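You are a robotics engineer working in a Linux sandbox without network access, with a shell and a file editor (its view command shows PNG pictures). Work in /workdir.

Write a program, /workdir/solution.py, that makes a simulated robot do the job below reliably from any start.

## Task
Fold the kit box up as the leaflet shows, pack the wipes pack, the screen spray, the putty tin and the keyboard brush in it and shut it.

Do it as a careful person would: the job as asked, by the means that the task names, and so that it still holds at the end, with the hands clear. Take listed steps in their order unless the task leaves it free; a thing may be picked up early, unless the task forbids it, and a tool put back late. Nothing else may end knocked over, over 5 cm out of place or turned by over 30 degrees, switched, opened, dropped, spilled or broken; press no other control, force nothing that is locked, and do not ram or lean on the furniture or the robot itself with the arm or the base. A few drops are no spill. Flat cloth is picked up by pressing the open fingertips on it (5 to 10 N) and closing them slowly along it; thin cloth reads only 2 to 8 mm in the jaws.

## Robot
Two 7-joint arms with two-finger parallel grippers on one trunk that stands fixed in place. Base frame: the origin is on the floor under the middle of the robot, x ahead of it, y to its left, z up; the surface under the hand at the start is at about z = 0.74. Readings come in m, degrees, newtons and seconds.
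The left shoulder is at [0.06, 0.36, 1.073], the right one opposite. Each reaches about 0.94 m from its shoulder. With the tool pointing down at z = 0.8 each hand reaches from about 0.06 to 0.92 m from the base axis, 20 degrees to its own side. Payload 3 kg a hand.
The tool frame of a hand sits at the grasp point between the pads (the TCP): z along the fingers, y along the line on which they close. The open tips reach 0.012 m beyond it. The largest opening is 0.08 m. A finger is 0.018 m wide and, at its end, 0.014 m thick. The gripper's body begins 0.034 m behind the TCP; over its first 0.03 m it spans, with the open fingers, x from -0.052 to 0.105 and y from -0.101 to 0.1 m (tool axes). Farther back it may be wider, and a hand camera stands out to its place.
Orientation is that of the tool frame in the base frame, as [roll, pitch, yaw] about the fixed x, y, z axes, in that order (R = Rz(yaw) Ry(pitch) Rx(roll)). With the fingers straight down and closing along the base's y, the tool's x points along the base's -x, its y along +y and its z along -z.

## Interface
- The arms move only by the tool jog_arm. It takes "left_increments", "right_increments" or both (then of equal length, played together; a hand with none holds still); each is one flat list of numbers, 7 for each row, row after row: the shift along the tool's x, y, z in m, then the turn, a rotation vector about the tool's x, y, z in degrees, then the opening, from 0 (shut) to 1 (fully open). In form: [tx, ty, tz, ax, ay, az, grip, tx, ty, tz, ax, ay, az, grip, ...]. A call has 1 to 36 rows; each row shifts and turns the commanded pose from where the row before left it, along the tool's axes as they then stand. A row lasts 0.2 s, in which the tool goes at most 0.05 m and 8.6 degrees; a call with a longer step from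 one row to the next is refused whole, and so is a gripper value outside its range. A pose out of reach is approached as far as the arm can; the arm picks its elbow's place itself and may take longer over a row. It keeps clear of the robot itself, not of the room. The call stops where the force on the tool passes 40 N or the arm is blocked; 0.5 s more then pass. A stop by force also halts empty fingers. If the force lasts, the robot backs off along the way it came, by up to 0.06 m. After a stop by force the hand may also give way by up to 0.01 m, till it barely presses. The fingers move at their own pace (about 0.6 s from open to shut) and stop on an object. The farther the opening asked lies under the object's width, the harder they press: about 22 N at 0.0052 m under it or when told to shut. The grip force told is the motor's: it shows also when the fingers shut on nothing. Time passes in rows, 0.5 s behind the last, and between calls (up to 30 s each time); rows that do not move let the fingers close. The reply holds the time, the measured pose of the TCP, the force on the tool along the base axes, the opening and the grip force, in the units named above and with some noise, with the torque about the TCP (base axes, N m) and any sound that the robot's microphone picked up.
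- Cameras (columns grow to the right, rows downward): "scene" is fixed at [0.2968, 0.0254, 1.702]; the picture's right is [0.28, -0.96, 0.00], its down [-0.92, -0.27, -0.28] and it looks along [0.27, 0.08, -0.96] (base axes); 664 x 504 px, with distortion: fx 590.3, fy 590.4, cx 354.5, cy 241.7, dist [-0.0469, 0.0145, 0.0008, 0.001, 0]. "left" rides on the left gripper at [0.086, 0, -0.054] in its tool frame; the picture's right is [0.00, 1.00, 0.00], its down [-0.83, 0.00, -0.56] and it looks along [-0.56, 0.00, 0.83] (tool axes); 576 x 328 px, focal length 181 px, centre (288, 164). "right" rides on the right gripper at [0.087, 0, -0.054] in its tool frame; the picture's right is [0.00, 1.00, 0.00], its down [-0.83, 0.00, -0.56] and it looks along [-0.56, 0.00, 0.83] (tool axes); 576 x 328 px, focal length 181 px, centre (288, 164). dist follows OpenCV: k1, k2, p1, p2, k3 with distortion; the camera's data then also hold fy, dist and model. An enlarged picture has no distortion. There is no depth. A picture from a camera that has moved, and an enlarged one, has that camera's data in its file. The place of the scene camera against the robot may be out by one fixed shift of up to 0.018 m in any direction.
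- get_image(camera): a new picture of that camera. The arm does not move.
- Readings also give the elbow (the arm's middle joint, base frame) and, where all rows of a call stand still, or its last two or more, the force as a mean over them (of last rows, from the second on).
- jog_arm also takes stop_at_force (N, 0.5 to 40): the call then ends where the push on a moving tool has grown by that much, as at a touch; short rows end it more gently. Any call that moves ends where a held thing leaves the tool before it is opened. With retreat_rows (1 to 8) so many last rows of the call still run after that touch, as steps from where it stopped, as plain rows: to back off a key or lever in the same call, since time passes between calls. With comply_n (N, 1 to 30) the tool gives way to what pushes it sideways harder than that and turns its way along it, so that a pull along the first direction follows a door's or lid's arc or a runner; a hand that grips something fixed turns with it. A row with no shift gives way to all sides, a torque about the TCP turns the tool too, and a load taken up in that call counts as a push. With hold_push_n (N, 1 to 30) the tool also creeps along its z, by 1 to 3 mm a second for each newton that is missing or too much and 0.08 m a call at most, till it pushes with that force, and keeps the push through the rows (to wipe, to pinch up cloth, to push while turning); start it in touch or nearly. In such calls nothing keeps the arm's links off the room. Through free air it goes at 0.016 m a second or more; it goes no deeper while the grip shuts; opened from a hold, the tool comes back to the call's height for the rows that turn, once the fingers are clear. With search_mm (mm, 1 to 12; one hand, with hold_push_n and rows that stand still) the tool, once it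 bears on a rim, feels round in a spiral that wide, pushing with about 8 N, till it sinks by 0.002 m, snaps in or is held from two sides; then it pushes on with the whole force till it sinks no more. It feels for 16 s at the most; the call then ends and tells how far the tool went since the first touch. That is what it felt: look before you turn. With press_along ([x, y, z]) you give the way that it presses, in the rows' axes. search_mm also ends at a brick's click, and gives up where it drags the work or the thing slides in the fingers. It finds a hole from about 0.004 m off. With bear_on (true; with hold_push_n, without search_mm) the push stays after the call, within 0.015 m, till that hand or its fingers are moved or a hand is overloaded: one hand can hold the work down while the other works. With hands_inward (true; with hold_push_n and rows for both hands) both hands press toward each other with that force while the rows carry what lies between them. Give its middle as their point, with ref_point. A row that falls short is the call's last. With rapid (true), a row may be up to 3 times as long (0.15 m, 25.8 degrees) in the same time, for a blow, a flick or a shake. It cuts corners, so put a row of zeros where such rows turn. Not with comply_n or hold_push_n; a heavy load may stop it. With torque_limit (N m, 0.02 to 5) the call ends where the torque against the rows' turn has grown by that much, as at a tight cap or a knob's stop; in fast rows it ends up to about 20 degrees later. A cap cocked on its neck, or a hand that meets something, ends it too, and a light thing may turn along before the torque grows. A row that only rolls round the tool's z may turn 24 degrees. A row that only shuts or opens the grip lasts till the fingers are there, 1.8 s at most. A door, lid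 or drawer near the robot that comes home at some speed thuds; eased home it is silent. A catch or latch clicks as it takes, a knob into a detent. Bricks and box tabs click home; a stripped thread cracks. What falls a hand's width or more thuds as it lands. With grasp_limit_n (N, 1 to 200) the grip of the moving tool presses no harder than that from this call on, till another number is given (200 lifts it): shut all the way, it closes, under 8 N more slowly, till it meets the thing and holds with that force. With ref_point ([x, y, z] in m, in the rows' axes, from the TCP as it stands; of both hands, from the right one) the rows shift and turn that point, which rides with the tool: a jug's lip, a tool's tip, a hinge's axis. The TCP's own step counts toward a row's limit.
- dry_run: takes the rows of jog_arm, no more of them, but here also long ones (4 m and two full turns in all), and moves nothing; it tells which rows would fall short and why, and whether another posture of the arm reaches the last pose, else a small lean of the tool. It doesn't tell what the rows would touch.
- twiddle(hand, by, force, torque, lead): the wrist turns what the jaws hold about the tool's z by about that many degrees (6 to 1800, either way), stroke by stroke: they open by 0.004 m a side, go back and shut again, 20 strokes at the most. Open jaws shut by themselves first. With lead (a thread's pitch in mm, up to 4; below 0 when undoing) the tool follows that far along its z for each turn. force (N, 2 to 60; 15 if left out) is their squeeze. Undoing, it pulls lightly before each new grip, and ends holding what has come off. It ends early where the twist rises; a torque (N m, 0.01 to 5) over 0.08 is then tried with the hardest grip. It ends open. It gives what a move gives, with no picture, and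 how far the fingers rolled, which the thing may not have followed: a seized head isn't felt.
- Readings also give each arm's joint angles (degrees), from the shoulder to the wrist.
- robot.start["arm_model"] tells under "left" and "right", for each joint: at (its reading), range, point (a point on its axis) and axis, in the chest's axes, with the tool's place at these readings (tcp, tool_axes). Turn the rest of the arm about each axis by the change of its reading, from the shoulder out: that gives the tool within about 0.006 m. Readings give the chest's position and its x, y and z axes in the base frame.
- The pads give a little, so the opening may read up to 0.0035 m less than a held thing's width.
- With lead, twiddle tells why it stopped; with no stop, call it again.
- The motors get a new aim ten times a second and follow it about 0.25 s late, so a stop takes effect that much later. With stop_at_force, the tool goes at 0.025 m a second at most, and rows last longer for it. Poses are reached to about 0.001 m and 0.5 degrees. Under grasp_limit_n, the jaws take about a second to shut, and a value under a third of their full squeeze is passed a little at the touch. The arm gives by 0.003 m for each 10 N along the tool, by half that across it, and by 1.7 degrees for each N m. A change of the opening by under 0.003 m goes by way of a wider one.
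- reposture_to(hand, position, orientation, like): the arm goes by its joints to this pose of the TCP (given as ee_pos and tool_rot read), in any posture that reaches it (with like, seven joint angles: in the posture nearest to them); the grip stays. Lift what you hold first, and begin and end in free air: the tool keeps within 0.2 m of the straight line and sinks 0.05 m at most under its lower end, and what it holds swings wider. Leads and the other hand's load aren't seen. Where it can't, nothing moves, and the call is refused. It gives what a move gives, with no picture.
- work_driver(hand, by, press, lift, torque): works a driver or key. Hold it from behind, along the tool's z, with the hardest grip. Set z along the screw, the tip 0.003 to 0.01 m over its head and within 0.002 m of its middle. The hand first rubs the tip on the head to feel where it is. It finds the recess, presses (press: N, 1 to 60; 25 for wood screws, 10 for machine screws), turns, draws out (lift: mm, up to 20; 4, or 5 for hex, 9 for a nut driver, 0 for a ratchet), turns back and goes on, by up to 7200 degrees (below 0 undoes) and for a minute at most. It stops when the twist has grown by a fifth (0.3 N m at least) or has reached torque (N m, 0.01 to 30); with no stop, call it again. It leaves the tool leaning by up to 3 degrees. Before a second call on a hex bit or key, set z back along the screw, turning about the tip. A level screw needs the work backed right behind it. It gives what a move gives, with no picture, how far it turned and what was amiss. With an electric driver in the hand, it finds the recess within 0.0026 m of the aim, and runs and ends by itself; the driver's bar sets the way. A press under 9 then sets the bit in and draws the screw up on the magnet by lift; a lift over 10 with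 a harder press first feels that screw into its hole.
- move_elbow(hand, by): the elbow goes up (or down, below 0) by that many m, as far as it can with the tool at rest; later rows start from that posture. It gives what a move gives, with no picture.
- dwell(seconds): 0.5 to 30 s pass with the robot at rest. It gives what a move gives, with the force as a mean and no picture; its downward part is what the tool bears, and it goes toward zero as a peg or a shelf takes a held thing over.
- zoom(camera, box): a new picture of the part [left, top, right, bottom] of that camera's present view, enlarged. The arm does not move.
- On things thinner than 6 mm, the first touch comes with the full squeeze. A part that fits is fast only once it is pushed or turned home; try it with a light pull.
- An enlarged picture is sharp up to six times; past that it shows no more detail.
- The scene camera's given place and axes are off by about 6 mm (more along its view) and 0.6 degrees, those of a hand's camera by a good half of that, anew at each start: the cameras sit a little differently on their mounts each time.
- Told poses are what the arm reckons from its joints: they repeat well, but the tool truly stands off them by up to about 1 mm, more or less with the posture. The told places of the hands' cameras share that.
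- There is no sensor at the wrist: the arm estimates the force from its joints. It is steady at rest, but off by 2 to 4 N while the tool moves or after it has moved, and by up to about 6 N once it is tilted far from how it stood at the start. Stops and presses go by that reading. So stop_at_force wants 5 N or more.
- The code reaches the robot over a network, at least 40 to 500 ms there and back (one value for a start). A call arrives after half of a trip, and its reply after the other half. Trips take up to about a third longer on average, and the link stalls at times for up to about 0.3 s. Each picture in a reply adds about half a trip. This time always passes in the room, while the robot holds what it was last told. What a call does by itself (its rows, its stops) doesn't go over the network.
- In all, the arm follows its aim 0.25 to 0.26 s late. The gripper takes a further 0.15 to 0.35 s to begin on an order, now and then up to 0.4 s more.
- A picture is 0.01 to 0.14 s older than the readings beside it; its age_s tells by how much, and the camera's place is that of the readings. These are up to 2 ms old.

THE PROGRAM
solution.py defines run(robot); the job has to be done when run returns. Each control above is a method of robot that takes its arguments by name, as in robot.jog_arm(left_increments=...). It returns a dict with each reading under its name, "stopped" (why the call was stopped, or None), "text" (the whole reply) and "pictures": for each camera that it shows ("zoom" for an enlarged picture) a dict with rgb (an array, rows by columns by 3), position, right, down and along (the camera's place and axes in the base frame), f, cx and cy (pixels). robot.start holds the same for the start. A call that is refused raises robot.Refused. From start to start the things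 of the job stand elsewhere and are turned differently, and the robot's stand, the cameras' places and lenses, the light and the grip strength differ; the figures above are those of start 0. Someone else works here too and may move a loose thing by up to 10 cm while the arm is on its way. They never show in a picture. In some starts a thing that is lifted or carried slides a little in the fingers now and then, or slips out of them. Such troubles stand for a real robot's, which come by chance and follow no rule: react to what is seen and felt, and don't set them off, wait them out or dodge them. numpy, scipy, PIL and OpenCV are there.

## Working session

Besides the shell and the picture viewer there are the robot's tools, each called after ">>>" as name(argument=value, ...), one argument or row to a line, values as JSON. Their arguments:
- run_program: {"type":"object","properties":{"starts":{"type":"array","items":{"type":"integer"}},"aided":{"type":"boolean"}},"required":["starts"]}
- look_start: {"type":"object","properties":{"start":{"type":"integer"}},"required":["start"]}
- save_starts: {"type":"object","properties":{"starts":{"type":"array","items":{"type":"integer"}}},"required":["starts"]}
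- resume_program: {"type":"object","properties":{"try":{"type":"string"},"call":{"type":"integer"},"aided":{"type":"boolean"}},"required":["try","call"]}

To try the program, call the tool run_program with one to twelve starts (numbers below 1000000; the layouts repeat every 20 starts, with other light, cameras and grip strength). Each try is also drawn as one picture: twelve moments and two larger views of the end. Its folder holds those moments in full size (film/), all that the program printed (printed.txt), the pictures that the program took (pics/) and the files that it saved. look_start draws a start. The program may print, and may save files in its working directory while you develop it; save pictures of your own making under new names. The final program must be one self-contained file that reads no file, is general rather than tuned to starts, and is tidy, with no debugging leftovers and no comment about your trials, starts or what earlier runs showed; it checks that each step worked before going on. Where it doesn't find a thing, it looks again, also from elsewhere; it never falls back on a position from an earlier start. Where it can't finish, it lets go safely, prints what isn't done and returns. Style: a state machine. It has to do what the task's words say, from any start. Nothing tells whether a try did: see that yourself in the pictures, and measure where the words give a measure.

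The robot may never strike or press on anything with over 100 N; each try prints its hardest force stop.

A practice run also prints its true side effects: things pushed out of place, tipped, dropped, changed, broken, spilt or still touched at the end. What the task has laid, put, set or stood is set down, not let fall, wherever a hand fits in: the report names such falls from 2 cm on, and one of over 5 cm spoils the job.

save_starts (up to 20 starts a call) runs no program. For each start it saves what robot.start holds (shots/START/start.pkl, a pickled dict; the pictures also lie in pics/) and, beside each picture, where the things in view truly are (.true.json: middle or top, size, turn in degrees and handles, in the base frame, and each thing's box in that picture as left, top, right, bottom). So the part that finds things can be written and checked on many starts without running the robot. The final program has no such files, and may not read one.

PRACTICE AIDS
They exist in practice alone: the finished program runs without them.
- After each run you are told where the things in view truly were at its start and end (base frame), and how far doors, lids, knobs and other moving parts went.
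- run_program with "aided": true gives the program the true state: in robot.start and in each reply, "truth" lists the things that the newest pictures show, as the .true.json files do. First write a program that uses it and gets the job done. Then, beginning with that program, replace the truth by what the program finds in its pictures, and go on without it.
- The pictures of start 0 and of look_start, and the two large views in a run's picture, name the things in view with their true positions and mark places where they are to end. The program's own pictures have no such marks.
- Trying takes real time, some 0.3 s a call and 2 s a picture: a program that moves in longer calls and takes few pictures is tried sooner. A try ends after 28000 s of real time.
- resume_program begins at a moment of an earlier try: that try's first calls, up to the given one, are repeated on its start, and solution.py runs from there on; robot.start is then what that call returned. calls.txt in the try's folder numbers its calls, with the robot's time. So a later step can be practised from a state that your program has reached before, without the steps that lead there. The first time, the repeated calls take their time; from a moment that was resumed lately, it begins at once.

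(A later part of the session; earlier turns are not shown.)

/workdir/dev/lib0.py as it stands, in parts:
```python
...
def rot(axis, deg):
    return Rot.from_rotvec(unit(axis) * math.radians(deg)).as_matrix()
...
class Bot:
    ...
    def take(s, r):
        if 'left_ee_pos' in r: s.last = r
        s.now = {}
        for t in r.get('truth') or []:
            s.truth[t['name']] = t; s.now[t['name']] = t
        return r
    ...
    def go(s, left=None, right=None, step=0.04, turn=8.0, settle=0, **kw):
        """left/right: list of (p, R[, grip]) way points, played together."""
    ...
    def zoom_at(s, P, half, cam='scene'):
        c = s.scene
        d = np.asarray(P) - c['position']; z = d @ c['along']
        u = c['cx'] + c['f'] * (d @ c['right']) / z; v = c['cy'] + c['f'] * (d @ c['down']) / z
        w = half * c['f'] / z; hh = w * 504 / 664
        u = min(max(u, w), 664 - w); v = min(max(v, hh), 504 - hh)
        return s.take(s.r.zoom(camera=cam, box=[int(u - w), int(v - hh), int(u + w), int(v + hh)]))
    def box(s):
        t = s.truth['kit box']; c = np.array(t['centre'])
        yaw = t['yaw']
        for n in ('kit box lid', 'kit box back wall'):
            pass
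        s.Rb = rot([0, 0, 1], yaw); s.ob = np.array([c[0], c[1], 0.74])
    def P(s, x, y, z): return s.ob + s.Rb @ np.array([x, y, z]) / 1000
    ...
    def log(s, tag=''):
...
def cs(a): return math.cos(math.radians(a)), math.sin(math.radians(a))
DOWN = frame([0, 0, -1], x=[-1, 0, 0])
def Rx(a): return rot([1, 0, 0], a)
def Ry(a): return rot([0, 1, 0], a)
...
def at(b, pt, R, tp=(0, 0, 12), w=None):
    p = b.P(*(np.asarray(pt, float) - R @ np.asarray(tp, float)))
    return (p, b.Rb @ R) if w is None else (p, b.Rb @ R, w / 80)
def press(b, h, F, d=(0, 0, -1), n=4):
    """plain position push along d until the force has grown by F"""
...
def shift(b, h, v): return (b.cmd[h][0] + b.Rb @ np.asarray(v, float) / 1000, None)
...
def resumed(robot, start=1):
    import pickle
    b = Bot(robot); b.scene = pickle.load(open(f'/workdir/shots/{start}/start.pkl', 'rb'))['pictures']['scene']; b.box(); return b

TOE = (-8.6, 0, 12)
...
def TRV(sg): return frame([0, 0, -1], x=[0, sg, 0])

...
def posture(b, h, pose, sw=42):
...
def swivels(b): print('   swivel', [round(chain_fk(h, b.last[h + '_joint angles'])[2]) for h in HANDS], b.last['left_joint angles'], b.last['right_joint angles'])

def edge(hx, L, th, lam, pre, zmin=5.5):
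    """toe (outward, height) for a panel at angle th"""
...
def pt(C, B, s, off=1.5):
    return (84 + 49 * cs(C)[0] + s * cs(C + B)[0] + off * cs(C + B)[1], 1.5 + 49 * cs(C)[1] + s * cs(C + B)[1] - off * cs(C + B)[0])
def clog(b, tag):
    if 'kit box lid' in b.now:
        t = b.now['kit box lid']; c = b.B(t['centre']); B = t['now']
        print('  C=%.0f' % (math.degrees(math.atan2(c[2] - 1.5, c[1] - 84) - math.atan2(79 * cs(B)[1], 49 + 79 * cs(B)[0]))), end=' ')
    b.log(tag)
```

>>> resume_program(
  try="044_start1",
  call=176,
  aided=true,
)

```text
start 1: the program ran to its end; ended at 466 s after 10 calls; force stops 0; side effects: none; picture: runs/047_start1/film.png
truly, at the start (base frame, m): kit box middle [0.563, 0.041, 0.741], turned -6.0 degrees; wipes pack middle [0.794, 0.116, 0.75], turned 81.0 degrees; kit box inside top [0.563, 0.043, 0.743], turned -6.0 degrees; screen spray middle [0.781, 0.29, 0.75], turned 24.0 degrees; putty tin middle [0.743, -0.104, 0.75], turned -140.0 degrees; keyboard brush middle [0.803, -0.006, 0.749], turned -148.0 degrees; kit box inner wall middle [0.546, -0.122, 0.741], turned to 0.0 degrees (shut 90.0, open 0.0); kit box wall top middle [0.549, -0.095, 0.741], turned to -0.0 degrees (shut 90.0, open 0.0); kit box front wall middle [0.552, -0.067, 0.741], turned to -0.0 degrees (shut 90.0, open 0.0); kit box left front ear middle [0.449, -0.057, 0.741], turned to -0.0 degrees (shut 90.0, open 0.0); kit box lid middle [0.586, 0.252, 0.741], turned to 0.0 degrees (shut 90.0, open 0.0); kit box lid flap middle [0.596, 0.351, 0.741], turned to 0.0 degrees (shut 90.0, open 0.0); kit box right front ear middle [0.655, -0.079, 0.741], turned to -0.0 degrees (shut 90.0, open 0.0); kit box right lid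 wing middle [0.679, 0.246, 0.741], turned to 0.0 degrees (shut 90.0, open 0.0); kit box left lid wing middle [0.493, 0.265, 0.741], turned to 0.0 degrees (shut 90.0, open 0.0); kit box back wall middle [0.575, 0.149, 0.741], turned to -0.0 degrees (shut 90.0, open 0.0)
truly, at the end (base frame, m): kit box middle [0.564, 0.039, 0.741], turned -6.0 degrees; wipes pack middle [0.794, 0.116, 0.75], turned 81.0 degrees; kit box inside top [0.564, 0.04, 0.743], turned -6.0 degrees; screen spray middle [0.781, 0.29, 0.75], turned 24.0 degrees; putty tin middle [0.743, -0.104, 0.75], turned -140.0 degrees; keyboard brush middle [0.803, -0.006, 0.749], turned -148.0 degrees; kit box wall top middle [0.556, -0.042, 0.791], turned to 85.0 degrees (shut 90.0, open 0.0); kit box inner wall middle [0.556, -0.038, 0.767], turned to 94.1 degrees (shut 90.0, open 0.0); kit box front wall middle [0.555, -0.045, 0.766], turned to 89.4 degrees (shut 90.0, open 0.0); kit box right front ear middle [0.605, -0.047, 0.767], turned to 89.6 degrees (shut 90.0, open 0.0); kit box left front ear middle [0.506, -0.036, 0.767], turned to 89.6 degrees (shut 90.0, open 0.0); kit box right side middle [0.643, 0.03, 0.766], turned to 89.0 degrees (shut 90.0, open 0.0); kit box left side middle [0.485, 0.047, 0.766], turned to 89.0 degrees (shut 90.0, open 0.0); kit box right back ear middle [0.624, 0.113, 0.766], turned to 91.1 degrees (shut 90.0, open 0.0); kit box left back ear middle [0.521, 0.125, 0.766], turned to 88.7 degrees (shut 90.0, open 0.0); kit box back wall middle [0.575, 0.142, 0.756], turned to 36.0 degrees (shut 90.0, open 0.0)
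truly, parts that move: kit box inner wall turns from 90 (shut) to 0 (open) degrees: 0 at the start, 0 to 94.8 on the way, 94.1 at the end; kit box wall top turns from 90 (shut) to 0 (open) degrees: -0 at the start, -0 to 86 on the way, 85 at the end; kit box front wall turns from 90 (shut) to 0 (open) degrees: -0 at the start, -0 to 90.5 on the way, 89.4 at the end; kit box left front ear turns from 90 (shut) to 0 (open) degrees: -0 at the start, -0 to 90 on the way, 89.6 at the end; kit box lid turns from 90 (shut) to 0 (open) degrees: 0 at the start, 0 to 0 on the way, 0 at the end; kit box lid flap turns from 90 (shut) to 0 (open) degrees: 0 at the start, 0 to 0 on the way, 0 at the end; kit box right front ear turns from 90 (shut) to 0 (open) degrees: -0 at the start, -0 to 90 on the way, 89.6 at the end; kit box right lid wing turns from 90 (shut) to 0 (open) degrees: 0 at the start, 0 to 92.9 on the way, 92.9 at the end
pinch t=446 | L [ -0.  -80.8  38.5] F[ 0.2  0.  -0.2] w10 | R [  -0.6 -328.9  205.5] F[ 0.3 -0.8 -0.1] w80 | fw=90 iw=94 lbe=90 lfe=90 ls=89 rbe=92 rfe=90 rs=89 wt=86 box[0. 0. 2.] yaw-6 tilt0
   swivel [38, 40] [-4.2, 56.1, 47.8, 101.7, -54.5, 49.0, 64.1] [-81.8, 39.2, 92.2, 137.1, -49.3, 57.1, -40.3]
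p30 t=448 | L [  1.1 -40.2 116. ] F[ 0.2 -1.1  1.2] w10 | R [  -0.5 -328.8  205.5] F[ 0.5 -1.4 -0.3] w80 | bw=23 fw=90 iw=94 lbe=89 lfe=90 ls=89 rbe=92 rfe=90 rs=89 wt=86 box[ 0.6 13.1 46. ] yaw-6 tilt28
[0.46, 0.03, -0.11]
p60 t=450 | L [  0.9  33.6 163.9] F[ 2.3 -1.6  1.3] w10 | R [  -0.5 -329.   205.5] F[ 0.3 -0.5  0. ] w80 | bw=55 fw=90 iw=94 lbe=89 lfe=90 ls=89 rbe=91 rfe=90 rs=89 wt=86 box[ 0.4 44.3 76. ] yaw-6 tilt58
[0.3, 0.16, -0.32]
p80 t=452 | L [  0.5  92.1 171.1] F[ 3.  -3.6  1.9] w10 | R [  -0.5 -329.1  205.5] F[-0.2  0.4  0.1] w80 | bw=78 fw=90 iw=95 lbe=89 lfe=90 ls=89 rbe=91 rfe=90 rs=89 wt=86 box[ 0.6 70.5 85. ] yaw-6 tilt80
[0.3, 0.14, -0.29]
p90 t=454 | L [  1.  120.9 166.9] F[ 3.5 -3.   3.7] w10 | R [  -0.5 -329.2  205.5] F[-0.5  0.6 -0.1] w80 | bw=89 fw=90 iw=95 lbe=90 lfe=90 ls=89 rbe=91 rfe=90 rs=89 wt=86 box[ 0.3 83.5 87. ] yaw-6 tilt90
[0.18, 0.09, -0.4]
   swivel [92, 40] [-72.4, 98.3, 73.5, 123.7, -3.7, 43.5, -14.9] [-81.8, 39.2, 92.2, 137.1, -49.3, 57.1, -40.4]
back t=463 | L [  0.5 -81.3  39.2] F[-0.8 -0.8  3.8] w10 | R [  -0.6 -329.5  205.4] F[-0.6 -0.5  0.2] w80 | bw=36 fw=90 iw=95 lbe=89 lfe=90 ls=89 rbe=91 rfe=90 rs=89 wt=86 box[0. 0. 1.] yaw-6 tilt0
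free t=466 | L [  1.  -80.7 117.3] F[ 0.4 -1.3 -0.2] w32 | R [  -0.4 -329.1  205.4] F[-1.  -1.   0.6] w80 | bw=36 fw=89 iw=94 lbe=89 lfe=90 ls=89 rbe=91 rfe=90 rs=89 wt=85 box[0. 0. 1.] yaw-6 tilt0
```

```bash
cd /workdir; tail -1 runs/047_start1/calls.txt; cat > dev/e30.py <<'EOF'

def run(robot):
    b = resumed(robot)
    b.zoom_at(b.P(0, 110, 40), 0.07); b.box()
    def f(y, z, lam): return at(b, (0, y, z), Rx(-lam) @ TRV(1), TOE, 70)
    RH = Rx(33) @ TRV(-1)
    b.go(left=[at(b, (0, -40, 230), DOWN), at(b, (0, 300, 230), TRV(1)), f(275, 100, 42)])
    b.go(right=[at(b, (0, -100, 100), RH, w=80), at(b, (0, -86, 70), RH), at(b, (0, -86, 55), RH)], settle=1)
    press(b, 'right', 20); b.zoom_at(b.P(0, 110, 80), 0.1); clog(b, 'stand'); b.box()
    on = lambda C, B, s, lam=42: f(*pt(C, B, s), lam)
    b.go(left=[on(33, 0, 147), on(42, 5, 147), on(52, 12, 143), on(62, 18, 140)], step=0.03, settle=1); clog(b, '80')
    b.go(left=[on(72, 25, 135)], step=0.03, settle=1); clog(b, '97')
    b.go(left=[on(76, 23, 70)], step=0.02, settle=1); clog(b, 's70')
    b.go(left=[on(82, 18, 20, 38)], step=0.02, settle=1); clog(b, 's20')
    b.go(left=[on(90, 22, 20, 30)], step=0.01, settle=1); clog(b, 'C90')
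    b.go(left=[on(90, 38, 35, 25)], step=0.01, settle=1); clog(b, '128')
    b.go(left=[on(90, 50, 55, 20)], step=0.01, settle=1); clog(b, '140')
    b.go(left=[on(90, 60, 70, 15)], step=0.01, settle=1); clog(b, '150')
    b.go(left=[on(90, 70, 80, 15)], step=0.01, settle=1); clog(b, '160'); swivels(b)
    b.zoom_at(b.P(0, -40, 60), 0.12); robot.get_image(camera='right')
EOF
cat dev/lib0.py dev/e30.py > solution.py
```

```text
186 465.8 s jog_arm
```

>>> resume_program(
  try="047_start1",
  call=186,
  aided=true,
)

```text
start 1: the program ran to its end; ended at 496 s after 18 calls; force stops 0; side effects: kit box front is still touched; kit box roll is still touched; kit box lid is still touched; picture: runs/048_start1/film.png
truly, at the start (base frame, m): kit box middle [0.563, 0.041, 0.741], turned -6.0 degrees; wipes pack middle [0.794, 0.116, 0.75], turned 81.0 degrees; kit box inside top [0.563, 0.043, 0.743], turned -6.0 degrees; screen spray middle [0.781, 0.29, 0.75], turned 24.0 degrees; putty tin middle [0.743, -0.104, 0.75], turned -140.0 degrees; keyboard brush middle [0.803, -0.006, 0.749], turned -148.0 degrees; kit box inner wall middle [0.546, -0.122, 0.741], turned to 0.0 degrees (shut 90.0, open 0.0); kit box wall top middle [0.549, -0.095, 0.741], turned to -0.0 degrees (shut 90.0, open 0.0); kit box front wall middle [0.552, -0.067, 0.741], turned to -0.0 degrees (shut 90.0, open 0.0); kit box left front ear middle [0.449, -0.057, 0.741], turned to -0.0 degrees (shut 90.0, open 0.0); kit box lid middle [0.586, 0.252, 0.741], turned to 0.0 degrees (shut 90.0, open 0.0); kit box lid flap middle [0.596, 0.351, 0.741], turned to 0.0 degrees (shut 90.0, open 0.0); kit box right front ear middle [0.655, -0.079, 0.741], turned to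 -0.0 degrees (shut 90.0, open 0.0); kit box right lid wing middle [0.679, 0.246, 0.741], turned to 0.0 degrees (shut 90.0, open 0.0); kit box left lid wing middle [0.493, 0.265, 0.741], turned to 0.0 degrees (shut 90.0, open 0.0); kit box back wall middle [0.575, 0.149, 0.741], turned to -0.0 degrees (shut 90.0, open 0.0)
truly, at the end (base frame, m): kit box middle [0.565, 0.039, 0.741], turned -6.0 degrees; wipes pack middle [0.794, 0.116, 0.75], turned 81.0 degrees; kit box inside top [0.565, 0.041, 0.743], turned -6.0 degrees; screen spray middle [0.781, 0.29, 0.75], turned 24.0 degrees; putty tin middle [0.743, -0.104, 0.75], turned -140.0 degrees; keyboard brush middle [0.803, -0.006, 0.749], turned -148.0 degrees; kit box wall top middle [0.556, -0.041, 0.791], turned to 84.9 degrees (shut 90.0, open 0.0); kit box lid middle [0.566, 0.048, 0.818], turned to 68.6 degrees (shut 90.0, open 0.0); kit box front wall middle [0.556, -0.045, 0.766], turned to 90.2 degrees (shut 90.0, open 0.0); kit box lid flap middle [0.557, -0.029, 0.827], turned to 99.7 degrees (shut 90.0, open 0.0); kit box inner wall middle [0.557, -0.038, 0.767], turned to 94.2 degrees (shut 90.0, open 0.0); kit box right front ear middle [0.606, -0.047, 0.766], turned to 89.8 degrees (shut 90.0, open 0.0); kit box left front ear middle [0.506, -0.036, 0.766], turned to 89.8 degrees (shut 90.0, open 0.0); kit box left lid wing middle [0.492, 0.046, 0.802], turned to 95.2 degrees (shut 90.0, open 0.0); kit box right lid wing middle [0.638, 0.031, 0.802], turned to 92.9 degrees (shut 90.0, open 0.0); kit box back wall middle [0.574, 0.122, 0.766], turned to 90.7 degrees (shut 90.0, open 0.0)
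truly, parts that move: kit box inner wall turns from 90 (shut) to 0 (open) degrees: 0 at the start, 0 to 94.8 on the way, 94.2 at the end; kit box wall top turns from 90 (shut) to 0 (open) degrees: -0 at the start, -0 to 86 on the way, 84.9 at the end; kit box front wall turns from 90 (shut) to 0 (open) degrees: -0 at the start, -0 to 90.5 on the way, 90.2 at the end; kit box left front ear turns from 90 (shut) to 0 (open) degrees: -0 at the start, -0 to 90.3 on the way, 89.8 at the end; kit box lid turns from 90 (shut) to 0 (open) degrees: 0 at the start, -0.9 to 68.6 on the way, 68.6 at the end; kit box lid flap turns from 90 (shut) to 0 (open) degrees: 0 at the start, 0 to 99.8 on the way, 99.7 at the end; kit box right front ear turns from 90 (shut) to 0 (open) degrees: -0 at the start, -0 to 90 on the way, 89.8 at the end; kit box right lid wing turns from 90 (shut) to 0 (open) degrees: 0 at the start, 0 to 92.9 on the way, 92.9 at the end
  C=36 stand t=480 | L [ -1.2 288.6 104.2] F[ 1.1 -2.6  0.6] w70 | R [  0.5 -92.2  60.1] F[-1.9 -1.1 17.4] w80 | fw=89 iw=94 lfe=90 llw=95 ls=89 l=-1 flap=100 rfe=90 rs=89 wt=85 box[0. 0. 1.] yaw-6 tilt0
  C=73 80 t=483 | L [ -0.8 146.5 186.6] F[ 2.6  0.3 -0.8] w70 | R [  0.7 -92.4  60.1] F[-2.3 -1.1 17.2] w80 | fw=89 iw=94 lfe=90 llw=95 l=4 flap=100 rfe=90 rlw=93 rs=89 wt=85 box[0. 0. 2.] yaw-6 tilt0
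  C=87 97 t=484 | L [ -0.1  98.  186.7] F[ 0.2 -1.4 -0.5] w70 | R [  0.6 -92.2  60. ] F[-2.6 -2.4 17.9] w80 | fw=90 iw=94 lfe=90 llw=95 l=6 flap=100 rfe=90 rlw=93 rs=89 wt=85 box[0. 0. 2.] yaw-6 tilt0
  C=87 s70 t=486 | L [ -0.4 100.3 122.3] F[ 2.2 -1.4  1.4] w70 | R [  0.6 -92.1  59.9] F[-2.6 -2.4 17.1] w80 | bw=87 fw=90 iw=94 lfe=90 llw=95 l=6 flap=100 rfe=90 rlw=93 wt=85 box[0. 0. 2.] yaw-6 tilt0
  C=87 s20 t=488 | L [ -1.2 102.5  74.9] F[ 0.9 -0.7  1.3] w70 | R [  0.6 -92.   59.8] F[-2.2 -2.4 17. ] w80 | bw=87 fw=90 iw=94 lbe=89 lfe=90 llw=95 l=3 rbe=91 rfe=90 wt=85 box[0. 0. 1.] yaw-6 tilt0
  C=91 C90 t=489 | L [-0.3 93.  77.4] F[0.9 4.6 1.5] w71 | R [  0.7 -92.5  59.7] F[-1.7 -3.8 16.2] w80 | bw=91 fw=90 iw=94 lbe=92 lfe=90 llw=95 l=14 rbe=92 rfe=90 wt=85 box[0. 0. 2.] yaw-6 tilt1
  C=92 128 t=491 | L [-0.3 78.1 87.4] F[0.  3.8 1.4] w70 | R [  0.9 -94.2  59.8] F[-1.7 -6.3 17.5] w80 | bw=91 fw=90 iw=94 lbe=98 lfe=90 llw=95 l=36 rbe=98 rfe=90 wt=85 box[0. 0. 5.] yaw-6 tilt2
  C=91 140 t=492 | L [-1.1 54.7 96.7] F[1.8 1.6 0.8] w70 | R [  1.1 -92.4  60. ] F[-0.8 -2.1 15.9] w80 | bw=91 fw=90 iw=94 lbe=98 lfe=90 llw=95 l=48 flap=100 rfe=90 wt=85 box[1.  0.1 2. ] yaw-6 tilt0
  C=91 150 t=494 | L [-0.8 34.6 97.1] F[0.6 2.  1.8] w70 | R [  1.1 -92.5  60. ] F[-1.1 -1.8 16.4] w80 | bw=91 fw=90 iw=94 lfe=90 llw=95 l=59 flap=100 rfe=90 rlw=93 wt=85 box[1.  0.1 2. ] yaw-6 tilt0
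  C=91 160 t=495 | L [-0.6 20.1 89.8] F[0.7 1.8 1.5] w70 | R [  1.1 -92.4  59.9] F[-0.9 -1.6 16.3] w80 | bw=91 fw=90 iw=94 lfe=90 llw=95 l=69 flap=100 rfe=90 rlw=93 wt=85 box[1.  0.1 1. ] yaw-6 tilt0
   swivel [8, 51] [12.9, 28.2, 16.2, 122.5, 15.1, 25.6, -82.3] [-37.9, 63.4, 56.4, 123.5, -64.0, 16.5, -25.4]
```

```bash
cd /workdir; tail -4 runs/048_start1/calls.txt; cat > dev/e31.py <<'EOF'

def run(robot):
    b = resumed(robot)
    b.zoom_at(b.P(0, 0, 40), 0.09); b.box()
    def f(y, z, lam): return at(b, (0, y, z), Rx(-lam) @ TRV(1), TOE, 70)
    on = lambda C, B, s, lam=42: f(*pt(C, B, s), lam)
    for B in (75, 80, 85):
        b.go(left=[on(90, B, 85, 15)], step=0.005, settle=1); clog(b, f'{B}')
    b.go(right=[shift(b, 'right', (0, -3, 8)), shift(b, 'right', (0, -60, 80))], step=0.02)
    b.go(left=[f(0, 57, 15)], step=0.005, settle=1); clog(b, 'z57')
    press(b, 'left', 12); clog(b, 'pressed'); print(b.last['text'][-300:])
    b.go(left=[shift(b, 'left', (0, 0, 5))], step=0.002, settle=1); clog(b, 'up5')
    b.go(left=[shift(b, 'left', (0, 0, 100))], step=0.02, settle=1); clog(b, 'up')
    b.go(left=[shift(b, 'left', (0, 200, 30))])
    b.take(robot.dwell(seconds=10)); b.zoom_at(b.P(0, 0, 40), 0.12); clog(b, '10s'); robot.get_image(camera='right'); robot.get_image(camera='left')
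EOF
cat dev/lib0.py dev/e31.py > solution.py
```

```text
201 493.8 s jog_arm
202 495.2 s jog_arm
203 495.6 s zoom
204 496.1 s get_image
```

>>> resume_program(
  try="048_start1",
  call=202,
  aided=true,
)

```text
start 1: the program ran to its end; ended at 528 s after 17 calls; force stops 0; side effects: none; picture: runs/049_start1/film.png
truly, at the start (base frame, m): kit box middle [0.563, 0.041, 0.741], turned -6.0 degrees; wipes pack middle [0.794, 0.116, 0.75], turned 81.0 degrees; kit box inside top [0.563, 0.043, 0.743], turned -6.0 degrees; screen spray middle [0.781, 0.29, 0.75], turned 24.0 degrees; putty tin middle [0.743, -0.104, 0.75], turned -140.0 degrees; keyboard brush middle [0.803, -0.006, 0.749], turned -148.0 degrees; kit box inner wall middle [0.546, -0.122, 0.741], turned to 0.0 degrees (shut 90.0, open 0.0); kit box wall top middle [0.549, -0.095, 0.741], turned to -0.0 degrees (shut 90.0, open 0.0); kit box front wall middle [0.552, -0.067, 0.741], turned to -0.0 degrees (shut 90.0, open 0.0); kit box left front ear middle [0.449, -0.057, 0.741], turned to -0.0 degrees (shut 90.0, open 0.0); kit box lid middle [0.586, 0.252, 0.741], turned to 0.0 degrees (shut 90.0, open 0.0); kit box lid flap middle [0.596, 0.351, 0.741], turned to 0.0 degrees (shut 90.0, open 0.0); kit box right front ear middle [0.655, -0.079, 0.741], turned to -0.0 degrees (shut 90.0, open 0.0); kit box right lid wing middle [0.679, 0.246, 0.741], turned to 0.0 degrees (shut 90.0, open 0.0); kit box left lid wing middle [0.493, 0.265, 0.741], turned to 0.0 degrees (shut 90.0, open 0.0); kit box back wall middle [0.575, 0.149, 0.741], turned to -0.0 degrees (shut 90.0, open 0.0)
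truly, at the end (base frame, m): kit box middle [0.563, 0.027, 0.741], turned -6.0 degrees; wipes pack middle [0.794, 0.116, 0.75], turned 81.0 degrees; kit box inside top [0.563, 0.029, 0.743], turned -6.0 degrees; screen spray middle [0.781, 0.29, 0.75], turned 24.0 degrees; putty tin middle [0.743, -0.104, 0.75], turned -140.0 degrees; keyboard brush middle [0.803, -0.006, 0.749], turned -148.0 degrees; kit box wall top middle [0.555, -0.054, 0.791], turned to 84.9 degrees (shut 90.0, open 0.0); kit box front wall middle [0.554, -0.057, 0.766], turned to 89.4 degrees (shut 90.0, open 0.0); kit box inner wall middle [0.555, -0.05, 0.767], turned to 94.2 degrees (shut 90.0, open 0.0); kit box right front ear middle [0.604, -0.059, 0.766], turned to 89.6 degrees (shut 90.0, open 0.0); kit box lid middle [0.572, 0.113, 0.855], turned to 57.3 degrees (shut 90.0, open 0.0); kit box lid flap middle [0.568, 0.069, 0.919], turned to 99.8 degrees (shut 90.0, open 0.0); kit box right lid wing middle [0.643, 0.087, 0.851], turned to 92.8 degrees (shut 90.0, open 0.0); kit box left lid wing middle [0.498, 0.102, 0.851], turned to 95.1 degrees (shut 90.0, open 0.0); kit box right side middle [0.642, 0.019, 0.766], turned to 89.6 degrees (shut 90.0, open 0.0); kit box left side middle [0.484, 0.035, 0.766], turned to 89.5 degrees (shut 90.0, open 0.0)
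truly, parts that move: kit box inner wall turns from 90 (shut) to 0 (open) degrees: 0 at the start, 0 to 94.2 on the way, 94.2 at the end; kit box wall top turns from 90 (shut) to 0 (open) degrees: -0 at the start, -0 to 85 on the way, 84.9 at the end; kit box front wall turns from 90 (shut) to 0 (open) degrees: -0 at the start, -0 to 90.5 on the way, 89.4 at the end; kit box left front ear turns from 90 (shut) to 0 (open) degrees: -0 at the start, -0 to 90.3 on the way, 89.6 at the end; kit box lid turns from 90 (shut) to 0 (open) degrees: 0 at the start, -0.9 to 93 on the way, 57.3 at the end; kit box lid flap turns from 90 (shut) to 0 (open) degrees: 0 at the start, 0 to 100.7 on the way, 99.8 at the end; kit box right front ear turns from 90 (shut) to 0 (open) degrees: -0 at the start, -0 to 89.6 on the way, 89.6 at the end; kit box right lid wing turns from 90 (shut) to 0 (open) degrees: 0 at the start, 0 to 92.9 on the way, 92.8 at the end
  C=91 75 t=497 | L [ 0.5 13.5 83.2] F[-0.5  0.8  2.1] w70 | R [  0.3 -92.7  59.6] F[-0.9 -1.8 16. ] w80 | bw=91 fw=90 iw=94 lfe=90 llw=95 l=74 flap=100 rlw=93 rs=89 wt=85 box[0. 0. 1.] yaw-6 tilt0
  C=91 80 t=499 | L [-0.  11.9 75.9] F[0.7 0.5 2.1] w70 | R [  0.3 -92.7  59.6] F[-0.8 -1.9 16.2] w80 | bw=91 fw=90 iw=94 lfe=90 llw=95 l=81 flap=100 rlw=93 rs=89 wt=85 box[0. 0. 1.] yaw-6 tilt0
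  C=91 85 t=500 | L [-0.1 10.4 68.8] F[1.6 0.3 3.4] w70 | R [  0.3 -92.7  59.6] F[-0.7 -1.7 16. ] w80 | bw=91 fw=90 iw=94 lfe=90 llw=95 l=87 flap=100 rlw=93 rs=89 wt=85 box[0. 0. 1.] yaw-6 tilt0
  C=90 z57 t=503 | L [ 0.1 10.5 66.2] F[ 1.6 -0.1  4.5] w70 | R [  -0.6 -152.   133. ] F[ 0.1  0.5 -0.3] w80 | bw=90 lbe=91 llw=95 ls=89 l=89 flap=100 rbe=92 rlw=93 rs=89 wt=85 box[0. 0. 1.] yaw-6 tilt0
  C=90 pressed t=510 | L [ 0.5 10.6 62.5] F[-2.4  0.6 15.4] w70 | R [  -0.9 -152.   133.2] F[ 0.4  0.4 -0.2] w80 | bw=91 iw=94 llw=95 ls=90 l=92 flap=101 rbe=92 rlw=93 rs=90 wt=85 box[0. 0. 1.] yaw-6 tilt0
es: [-55.5, 58.9, 69.5, 133.0, -57.0, 24.7, -32.5]
right_elbow: [0.285, -0.552, 1.212]
left joints allow a turn about the tool's z of: [180.0, -230.0]
chest position: [-0.0003, -0.0001, 1.073]
chest axes: [[1.0, 0.0, 0.0004], [0.0, 1.0, 0.0], [-0.0004, 0.0, 1.0]]
stops so far: 1, the hardest at 47 N
  C=90 up5 t=512 | L [ 0.6 11.4 62.9] F[ 0.9 -1.4  6.7] w70 | R [  -0.7 -152.   133.1] F[0.3 0.5 0.1] w80 | bw=90 lbe=90 llw=95 ls=90 l=93 flap=100 rbe=91 rlw=93 rs=90 wt=85 box[0. 0. 1.] yaw-6 tilt0
  C=79 up t=514 | L [  0.8  11.  161. ] F[ 0.1 -0.4  1. ] w70 | R [  -0.6 -152.   133. ] F[ 0.4  0.2 -0.3] w80 | bw=73 fw=89 iw=94 lfe=90 llw=95 l=58 flap=100 rbe=89 rlw=93 wt=85 box[ -0.7 -12.1   1. ] yaw-6 tilt0
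  C=59 10s t=526 | L [  1.  210.8 191.7] F[ 1.2 -2.4  0. ] w70 | R [  -0.6 -152.1  132.9] F[0.1 0.8 0.2] w80 | fw=89 iw=94 lfe=90 llw=95 l=57 flap=100 rfe=90 rlw=93 rs=90 wt=85 box[ -0.7 -12.1   1. ] yaw-6 tilt0
```

```bash
cd /workdir; sed -n '203,219p' runs/049_start1/calls.txt | tr '\n' ';'; cat > dev/e32.py <<'EOF'

def run(robot):
    b = resumed(robot)
    b.zoom_at(b.P(0, 0, 40), 0.09); b.box()
    def f(y, z, lam): return at(b, (0, y, z), Rx(-lam) @ TRV(1), TOE, 70)
    b.go(left=[f(0, 56, 15), f(-62, 56, 5)], step=0.01, settle=1); clog(b, 'front')
    press(b, 'left', 28); clog(b, 'pressed')
    for i in range(4): b.take(robot.dwell(seconds=30))
    clog(b, 'held')
    b.go(left=[shift(b, 'left', (0, 0, 12))], step=0.002, settle=1); clog(b, 'up12')
    b.go(left=[shift(b, 'left', (0, 0, 20))], step=0.01, settle=1); clog(b, 'up32')
    b.go(left=[shift(b, 'left', (0, 60, 60)), shift(b, 'left', (0, 200, 130))], step=0.02, settle=1); clog(b, 'up')
    b.take(robot.dwell(seconds=30)); b.zoom_at(b.P(0, 0, 40), 0.12); clog(b, '30s')
EOF
cat dev/lib0.py dev/e32.py > solution.py
```

```text
203 495.6 s zoom;204 497.2 s jog_arm;205 498.7 s jog_arm;206 500.1 s jog_arm;207 502.2 s jog_arm;208 503.4 s jog_arm;209 505.3 s jog_arm;210 507.0 s jog_arm;211 508.4 s jog_arm;212 509.9 s jog_arm;213 511.5 s jog_arm;214 513.6 s jog_arm;215 515.6 s jog_arm;216 526.5 s dwell;217 526.8 s zoom;218 527.4 s get_image;219 527.9 s get_image;
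```

>>> resume_program(
  try="049_start1",
  call=208,
  aided=true,
)

```text
start 1: the program ran to its end; ended at 676 s after 15 calls; force stops 0; side effects: none; picture: runs/050_start1/film.png
truly, at the start (base frame, m): kit box middle [0.563, 0.041, 0.741], turned -6.0 degrees; wipes pack middle [0.794, 0.116, 0.75], turned 81.0 degrees; kit box inside top [0.563, 0.043, 0.743], turned -6.0 degrees; screen spray middle [0.781, 0.29, 0.75], turned 24.0 degrees; putty tin middle [0.743, -0.104, 0.75], turned -140.0 degrees; keyboard brush middle [0.803, -0.006, 0.749], turned -148.0 degrees; kit box inner wall middle [0.546, -0.122, 0.741], turned to 0.0 degrees (shut 90.0, open 0.0); kit box wall top middle [0.549, -0.095, 0.741], turned to -0.0 degrees (shut 90.0, open 0.0); kit box front wall middle [0.552, -0.067, 0.741], turned to -0.0 degrees (shut 90.0, open 0.0); kit box left front ear middle [0.449, -0.057, 0.741], turned to -0.0 degrees (shut 90.0, open 0.0); kit box lid middle [0.586, 0.252, 0.741], turned to 0.0 degrees (shut 90.0, open 0.0); kit box lid flap middle [0.596, 0.351, 0.741], turned to 0.0 degrees (shut 90.0, open 0.0); kit box right front ear middle [0.655, -0.079, 0.741], turned to -0.0 degrees (shut 90.0, open 0.0); kit box right lid wing middle [0.679, 0.246, 0.741], turned to 0.0 degrees (shut 90.0, open 0.0); kit box left lid wing middle [0.493, 0.265, 0.741], turned to 0.0 degrees (shut 90.0, open 0.0); kit box back wall middle [0.575, 0.149, 0.741], turned to -0.0 degrees (shut 90.0, open 0.0)
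truly, at the end (base frame, m): kit box middle [0.557, -0.019, 0.741], turned -10.0 degrees; wipes pack middle [0.794, 0.116, 0.75], turned 81.0 degrees; kit box inside top [0.557, -0.018, 0.743], turned -10.0 degrees; screen spray middle [0.781, 0.29, 0.75], turned 24.0 degrees; putty tin middle [0.743, -0.104, 0.75], turned -140.0 degrees; keyboard brush middle [0.803, -0.006, 0.749], turned -148.0 degrees; kit box wall top middle [0.543, -0.099, 0.791], turned to 84.9 degrees (shut 90.0, open 0.0); kit box front wall middle [0.543, -0.103, 0.766], turned to 89.4 degrees (shut 90.0, open 0.0); kit box inner wall middle [0.544, -0.096, 0.767], turned to 94.2 degrees (shut 90.0, open 0.0); kit box lid flap middle [0.563, 0.021, 0.918], turned to 99.9 degrees (shut 90.0, open 0.0); kit box lid middle [0.571, 0.065, 0.855], turned to 57.6 degrees (shut 90.0, open 0.0); kit box right side middle [0.635, -0.033, 0.766], turned to 89.6 degrees (shut 90.0, open 0.0); kit box left side middle [0.479, -0.006, 0.766], turned to 89.5 degrees (shut 90.0, open 0.0); kit box right lid wing middle [0.641, 0.034, 0.851], turned to 90.7 degrees (shut 90.0, open 0.0); kit box left lid wing middle [0.496, 0.059, 0.851], turned to 95.1 degrees (shut 90.0, open 0.0); kit box right back ear middle [0.621, 0.052, 0.766], turned to 89.2 degrees (shut 90.0, open 0.0)
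truly, parts that move: kit box inner wall turns from 90 (shut) to 0 (open) degrees: 0 at the start, 0 to 94.2 on the way, 94.2 at the end; kit box wall top turns from 90 (shut) to 0 (open) degrees: -0 at the start, -0 to 85 on the way, 84.9 at the end; kit box front wall turns from 90 (shut) to 0 (open) degrees: -0 at the start, -0 to 90.2 on the way, 89.4 at the end; kit box left front ear turns from 90 (shut) to 0 (open) degrees: -0 at the start, -0 to -0 on the way, -0 at the end; kit box lid turns from 90 (shut) to 0 (open) degrees: 0 at the start, 0 to 93 on the way, 57.6 at the end; kit box lid flap turns from 90 (shut) to 0 (open) degrees: 0 at the start, 0 to 103.5 on the way, 99.9 at the end; kit box right front ear turns from 90 (shut) to 0 (open) degrees: -0 at the start, -0 to -0 on the way, -0 at the end; kit box right lid wing turns from 90 (shut) to 0 (open) degrees: 0 at the start, 0 to 92.9 on the way, 90.7 at the end
  C=102 front t=507 | L [  0.5 -52.3  66.7] F[ 0.  -0.3  0.7] w71 | R [  -0.4 -152.1  133. ] F[ 1.1  0.4 -0.4] w80 | bw=90 fw=89 iw=94 llw=95 ls=89 l=88 flap=100 rlw=93 rs=89 wt=85 box[ -1.2 -55.4   1. ] yaw-11 tilt0
  C=102 pressed t=514 | L [  0.9 -52.7  60.8] F[-4.2  0.9 25.5] w70 | R [  -0.8 -152.1  133.3] F[ 0.6  0.7 -0.3] w80 | bw=91 fw=89 iw=94 llw=95 ls=90 l=92 flap=101 rlw=93 rs=90 wt=85 box[ -1.1 -56.4   1. ] yaw-11 tilt0
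  C=102 held t=637 | L [  2.8 -53.2  60.7] F[-0.6 -1.9 23.8] w70 | R [  -0.7 -152.1  133.2] F[ 1.   0.  -0.5] w80 | bw=90 fw=89 iw=94 llw=95 ls=90 l=92 flap=104 rlw=91 rs=90 wt=85 box[  0.9 -56.2   1. ] yaw-11 tilt0
  C=101 up12 t=640 | L [  0.6 -51.9  61.3] F[ 1.4 -2.   3.3] w71 | R [  -0.4 -152.2  133. ] F[ 0.8  0.1 -0.2] w80 | bw=90 fw=89 iw=94 llw=95 ls=90 l=93 flap=102 rlw=91 rs=90 wt=85 box[ -1.2 -55.4   1. ] yaw-11 tilt0
  C=101 up32 t=641 | L [  0.6 -51.8  80.6] F[ 0.1 -0.7  1.3] w70 | R [  -0.4 -152.1  133. ] F[ 1.  -0.2 -0.3] w80 | bw=86 iw=94 llw=95 ls=90 l=83 flap=100 rbe=90 rlw=91 rs=90 wt=85 box[ -1.9 -58.5   1. ] yaw-10 tilt0
  C=81 up t=645 | L [  0.9 148.  210.4] F[-0.4 -3.2 -0.6] w70 | R [  -0.4 -152.   133. ] F[ 0.2  0.2 -0.7] w80 | fw=89 iw=94 llw=95 ls=90 l=58 flap=100 rbe=89 rlw=91 rs=90 wt=85 box[ -1.9 -58.5   1. ] yaw-10 tilt0
  C=81 30s t=676 | L [  1.1 147.7 210.3] F[-0.2 -2.  -1.3] w70 | R [  -0.4 -152.1  133. ] F[-0.1  0.3 -0.8] w80 | fw=89 iw=94 llw=95 ls=90 l=58 flap=100 rbe=89 rlw=91 rs=90 wt=85 box[ -1.9 -58.5   1. ] yaw-10 tilt0
```

```bash
cd /workdir; tail -1 runs/036_start1/calls.txt; tail -3 runs/036_start1/printed.txt | cut -c1-250; head -4 runs/041_start1/printed.txt | cut -c1-250; sed -n '108,122p' runs/041_start1/calls.txt | tr '\n' ';'; cat tmp/t5.py; cat tmp/ik.py
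```

```text
128 316.0 s jog_arm
back t=309 | L [  1.7 312.6  14.8] F[-7.8 -2.6 27.1] w70 | R [ -1.4 -58.2 138.8] F[ 2.9 -0.3  0.1] w10 | fw=90 iw=94 lfe=90 llw=15 ls=89 l=-2 flap=18 rlw=14 rs=89 wt=87 box[ 0.7 12.1 83. ] yaw-6 tilt14
down t=313 | L [  0.5 317.4  63. ] F[-0.6  0.4 -0.7] w70 | R [  0.  -80.7  39.1] F[ 1.  -0.9  3.2] w10 | fw=90 iw=94 lfe=90 llw=15 ls=89 flap=18 rlw=14 rs=89 wt=87 box[1.  0.1 2. ] yaw-6 tilt0
free t=316 | L [  0.5 317.3  62.9] F[ 0.8 -0.  -0.1] w70 | R [ -0.9 -80.4 107.8] F[-0.3 -0.8  1.4] w32 | fw=89 iw=93 lfe=90 llw=15 ls=89 flap=18 rlw=14 rs=89 wt=86 box[1.  0.1 2. ] yaw-6 tilt0
   posture left [-78.5  49.1  85.9 124.2 -55.9  65.6 -59.4] [-78.2, 46.9, 85.0, 124.3, -53.8, 64.1, -60.7] 321.9 None
   posture right [-18.2  48.3  69.5 102.2 -49.6  66.7 -16.6] [-17.1, 46.1, 67.4, 102.4, -47.1, 65.3, -17.6] 324.8 None
held t=334 | L [ -1.7 319.6 112.3] F[ 0.2 -0.6  1.1] w80 | R [ -0.6 150.6  14.5] F[-5.4 -8.1 27.9] w31 | iw=93 lbe=77 llw=15 ls=89 flap=18 rbe=80 rlw=14 rs=89 box[0. 0. 2.] yaw-6 tilt0
   swivel [48, 48] [-69.0, 51.4, 70.6, 125.4, -64.2, 54.9, -54.8] [17.4, 75.7, 49.2, 64.6, -56.0, 61.9, -16.0]
108 269.5 s jog_arm;109 271.8 s jog_arm;110 273.5 s jog_arm;111 279.7 s jog_arm;112 281.6 s jog_arm;113 283.4 s jog_arm;114 285.1 s jog_arm;115 287.2 s jog_arm;116 288.8 s jog_arm;117 291.1 s jog_arm;118 292.7 s jog_arm;119 296.6 s jog_arm;120 298.5 s jog_arm;121 300.4 s jog_arm;122 301.8 s jog_arm;import sys; sys.path.insert(0, 'tmp')
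from t2 import *
def swivel(h, P):
    S, E, W = P[0], P[3], P[4]
    u = unit(W - S); e = E - S; e = unit(e - u * (e @ u)); up = unit(np.array([0, 0, 1]) - u * u[2]); side = np.cross(up, u)
    return math.degrees(math.atan2(e @ side, e @ up)) * (1 if h == 'left' else -1)
def iks(h, p, R, sw):
    m = model(h); lo, hi = np.array(m['range']).T
    yaw = math.degrees(math.atan2(-R[1, 0], -R[0, 0])) * (1 if h == 'left' else -1)
    if yaw > 100: yaw -= 360
    q0 = np.array([20 - sw * 0.8, 45, sw * 1.1, 120, -sw, 40, np.clip(45 + yaw, -200, 110)], float)
    def res(q):
        pp, RR, P = fk(h, q)
        return np.r_[(pp - p) * 1000, np.degrees(Rot.from_matrix(R.T @ RR).as_rotvec()) * 2, swivel(h, P) - sw]
    s = least_squares(res, q0, bounds=(lo + 3, hi - 3), max_nfev=60)
    return s.x, np.linalg.norm(s.fun[:6])
def W(box, pt, R, tp=(0, 0, 12)):
    x, y, yaw = box; Rb = Rz(yaw)
    return np.array([x, y, 740]) / 1000 + Rb @ (np.asarray(pt, float) - R @ np.asarray(tp, float)) / 1000, Rb @ R
if __name__ == '__main__':
  for box in ((562, 36, -6), (562, -30, 15), (400, -70, 10), (430, -30, 10), (450, 150, 10)):
    for sw in (10, 30, 45):
        out = []
        qr, er = iks('right', *W(box, (0, 150, 3), TRV(-1)), sw)
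        for sg in (-1, 1):
            for x, z in ((115, 7), (50, 20)):
                ql, el = iks('left', *W(box, (sg * x, 255, z), Ry(sg * 12) @ Rx(-15) @ TRV(1), (0, sg * 40, 12)), sw)
                out.append((near(ql, qr, 1)[0], round(el)))
        print(box, sw, out, ql, qr, fk('left', ql)[2][3] * 1000)
import pickle, sys, numpy as np, math
sys.path.insert(0, '/workdir/dev')
from lib0 import *
from scipy.optimize import least_squares
st = pickle.load(open('/workdir/shots/0/start.pkl', 'rb'))
CH = np.array(st['chest position'])
def model(h): return st['arm_model'][h]
def fk(h, q):
    m = model(h); R = np.eye(3); p = np.zeros(3); pts = []
    J = m['joints'] if 'joints' in m else None
    for i in range(7):
        ax, pt, a0 = (J[i]['axis'], J[i]['point'], J[i]['at']) if J else (m['axis'][i], m['point'][i], m['at'][i])
        pt = np.array(pt); pts.append(R @ pt + p + CH)
        r = rot(ax, q[i] - a0); p = p + R @ (pt - r @ pt); R = R @ r
    return R @ np.array(m['tcp']) + p + CH, R @ np.array(m['tool_axes']).T, pts
if __name__ == '__main__':
    print(model('left')); print(fk('left', st['left_joint angles'])[:2], st['left_ee_pos'])

def ik(h, p, R, q0=None, pull=0.0005):
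    m = model(h); lo, hi = np.array(m['range']).T
    q0 = np.array(m['at']) if q0 is None else np.array(q0)
    def res(q):
        pp, RR, _ = fk(h, q)
        return np.r_[(pp - p) * 1000, np.degrees(Rot.from_matrix(R.T @ RR).as_rotvec()) * 2, pull * 20 * (q - q0) * [0, 0, 1, 0, 0.3, 0, 0]]
    s = least_squares(res, np.clip(q0, lo + 3.1, hi - 3.1), bounds=(lo + 3, hi - 3), max_nfev=60)
    return s.x, np.linalg.norm(s.fun[:6])
```

```bash
cd /workdir; cat > dev/e33.py <<'EOF'

def run(robot):
    b = resumed(robot)
    b.zoom_at(b.P(0, 200, 0), 0.15); b.box()
    b.go(left=shift(b, 'left', (0, 0, 120)), right=shift(b, 'right', (0, 0, 120)))
    posture(b, 'left', at(b, (0, 330, 200), TRV(1)), 50); posture(b, 'right', at(b, (0, 0, 200), TRV(-1)), 45)
    b.go(right=[at(b, (0, 150, 100), TRV(-1), w=60), at(b, (0, 150, 5), TRV(-1))], left=[at(b, (0, 320, 100), TRV(1), w=80)], settle=1)
    press(b, 'right', 32); b.box()
    for sg, top in ((1, 170), (-1, 100)):
        R = Ry(sg * 5) @ Rx(-22) @ TRV(1)
        def f(th, pre):
            x, z = edge(74.5, 38.2, th, 5, pre, 4)
            return at(b, (sg * x, 255, z), R, (0, sg * 40, 12), 80)
        b.go(left=[at(b, (sg * 125, 255, 60), R, (0, sg * 40, 12), 80), f(14, -10)], settle=1)
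        b.go(left=[f(t, p) for t, p in ((14, 4), (18, 6), (22, 6), (30, 6), (45, 6), (60, 6), (75, 5), (90, 3), (100, 2), (110, 4), (130, 3), (150, 3), (170, 4)) if t <= top], step=0.008, settle=4)
        b.go(left=[f(t, p) for t, p in ((150, 0), (120, -2), (100, -4), (85, -6), (60, -6), (40, -6)) if top - 100 < t < top] + [at(b, (sg * 110, 255, 60), R, (0, sg * 40, 12), 80)], step=0.015, settle=1); b.log('rel'); b.box()
    R = Rx(-15) @ TRV(1)
    def f(th, pre):
        y, z = edge(291, 40, th, 15, pre)
        return at(b, (0, y, z), R, TOE, 40)
    b.go(left=[at(b, (0, 340, 60), R, TOE, 40), f(18, -5)], settle=1)
    b.go(left=[f(18, 2), f(25, 3), f(35, 3), f(45, 3), f(60, 3), f(75, 3), f(90, 3), f(110, 3), f(130, 3), f(150, 2), f(170, 4)], step=0.008, settle=15)
    b.go(left=[f(150, 0), f(120, -2), f(100, -4), f(80, -6), at(b, (0, 310, 70), R, TOE, 40)], step=0.015, settle=1)
    b.go(right=[shift(b, 'right', (0, 0, 10)), shift(b, 'right', (0, 0, 90))], step=0.02, settle=1); b.log('free')
    b.zoom_at(b.P(0, 110, 20), 0.08); b.box()
    RH = Rx(33) @ TRV(-1); TL = Rx(-15) @ TRV(1)
    b.go(right=[at(b, (0, -60, 100), TRV(-1), w=80), at(b, (0, -86, 70), RH), at(b, (0, -86, 55), RH)], left=[at(b, (0, 290, 100), TL, w=0)], settle=1)
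    press(b, 'right', 22); b.box()
    for sg in (-1, 1):
        def ear(ph, extra=0, z=25):
            c, s = cs(ph); off = 17 * abs(c) + 8.6 * abs(s) + 1.5 + extra
            return at(b, (sg * (78.8 - 36 * s + off * c), 80.7 + 36 * c + off * s, z), TL)
        b.go(left=[ear(70, 10, 90), ear(70, 10)])
        b.go(left=[ear(p) for p in (80, 100, 120, 135, 150, 162, 170)], step=0.015, settle=2)
        b.go(left=[ear(p) for p in (150, 120, 100, 80)] + [ear(75, 10, 90)], step=0.02)
    b.go(right=[shift(b, 'right', (0, 0, 10)), shift(b, 'right', (0, -10, 60)), at(b, (0, -330, 200), TRV(-1))], left=[shift(b, 'left', (0, 0, 10))] * 2 + [at(b, (0, 0, 110), DOWN, w=30)])
    b.box()
    b.go(left=[at(b, (0, -81, 80), DOWN), at(b, (0, -81, 26), DOWN), (None, None, 0)], settle=3); b.log('pinch')
    p0, R0 = b.cmd['left']; c = b.P(0, 84, 1.5); ax = b.Rb @ np.array([-1., 0, 0])
    f = lambda a, e=0: (c + rot(ax, a) @ (p0 - c), rot(ax, a - e) @ R0)
    b.go(left=[f(t, -2) for t in range(10, 91, 10)], step=0.04, settle=15)
    b.go(left=[f(t) for t in range(80, -1, -10)], step=0.04, settle=1)
    b.go(left=[(None, None, 0.4)] * 3 + [shift(b, 'left', (0, 0, 80))], settle=1); b.log('free')
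    b.zoom_at(b.P(0, 110, 40), 0.07); b.box()
    b.go(left=[at(b, (0, -40, 230), DOWN), at(b, (0, 320, 230), TRV(1), w=80)])
    b.go(right=[at(b, (0, -100, 100), RH, w=80), at(b, (0, -86, 70), RH), at(b, (0, -86, 55), RH)], settle=1)
    press(b, 'right', 28); b.zoom_at(b.P(0, 110, 80), 0.1); clog(b, 'stand'); b.box()
    def V(C, B, s, xb, lam, beta=21.7):
        c, sn = cs(C + B); u = np.array([0, c, sn]); y, z = pt(C, B, s, 1.5 - 80 * cs(beta)[1])
        return at(b, (xb, y, z), rot(u, beta) @ Rx(-lam) @ TRV(1), (-8.6, -40, 12), 80)
    b.go(left=[V(30, 0, 190, -118, 42), V(30, 0, 147, -118, 42)], settle=1); clog(b, 'under')
    b.go(left=[V(44, 1, 147, -118, 42), V(58, 2, 145, -118, 45), V(72, 4, 140, -118, 50), V(85, 6, 135, -118, 56), V(87, 6, 100, -118, 56)], step=0.03, settle=1); clog(b, '93'); swivels(b)
    b.go(left=[V(88, 6, 100, -95, 56)], step=0.01, settle=1); clog(b, 'x95')
    b.go(left=[V(88, 8, 100, -75, 56)], step=0.01, settle=1); clog(b, 'x75')
    for B in (25, 40, 50, 60):
        b.go(left=[V(90, B, 100, -75, 62 - B)], step=0.01, settle=1); clog(b, f'B{B}')
    b.zoom_at(b.P(0, 20, 60), 0.12); robot.get_image(camera='right')
EOF
cat dev/lib0.py dev/e33.py > solution.py
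```

```text
(no output)
```

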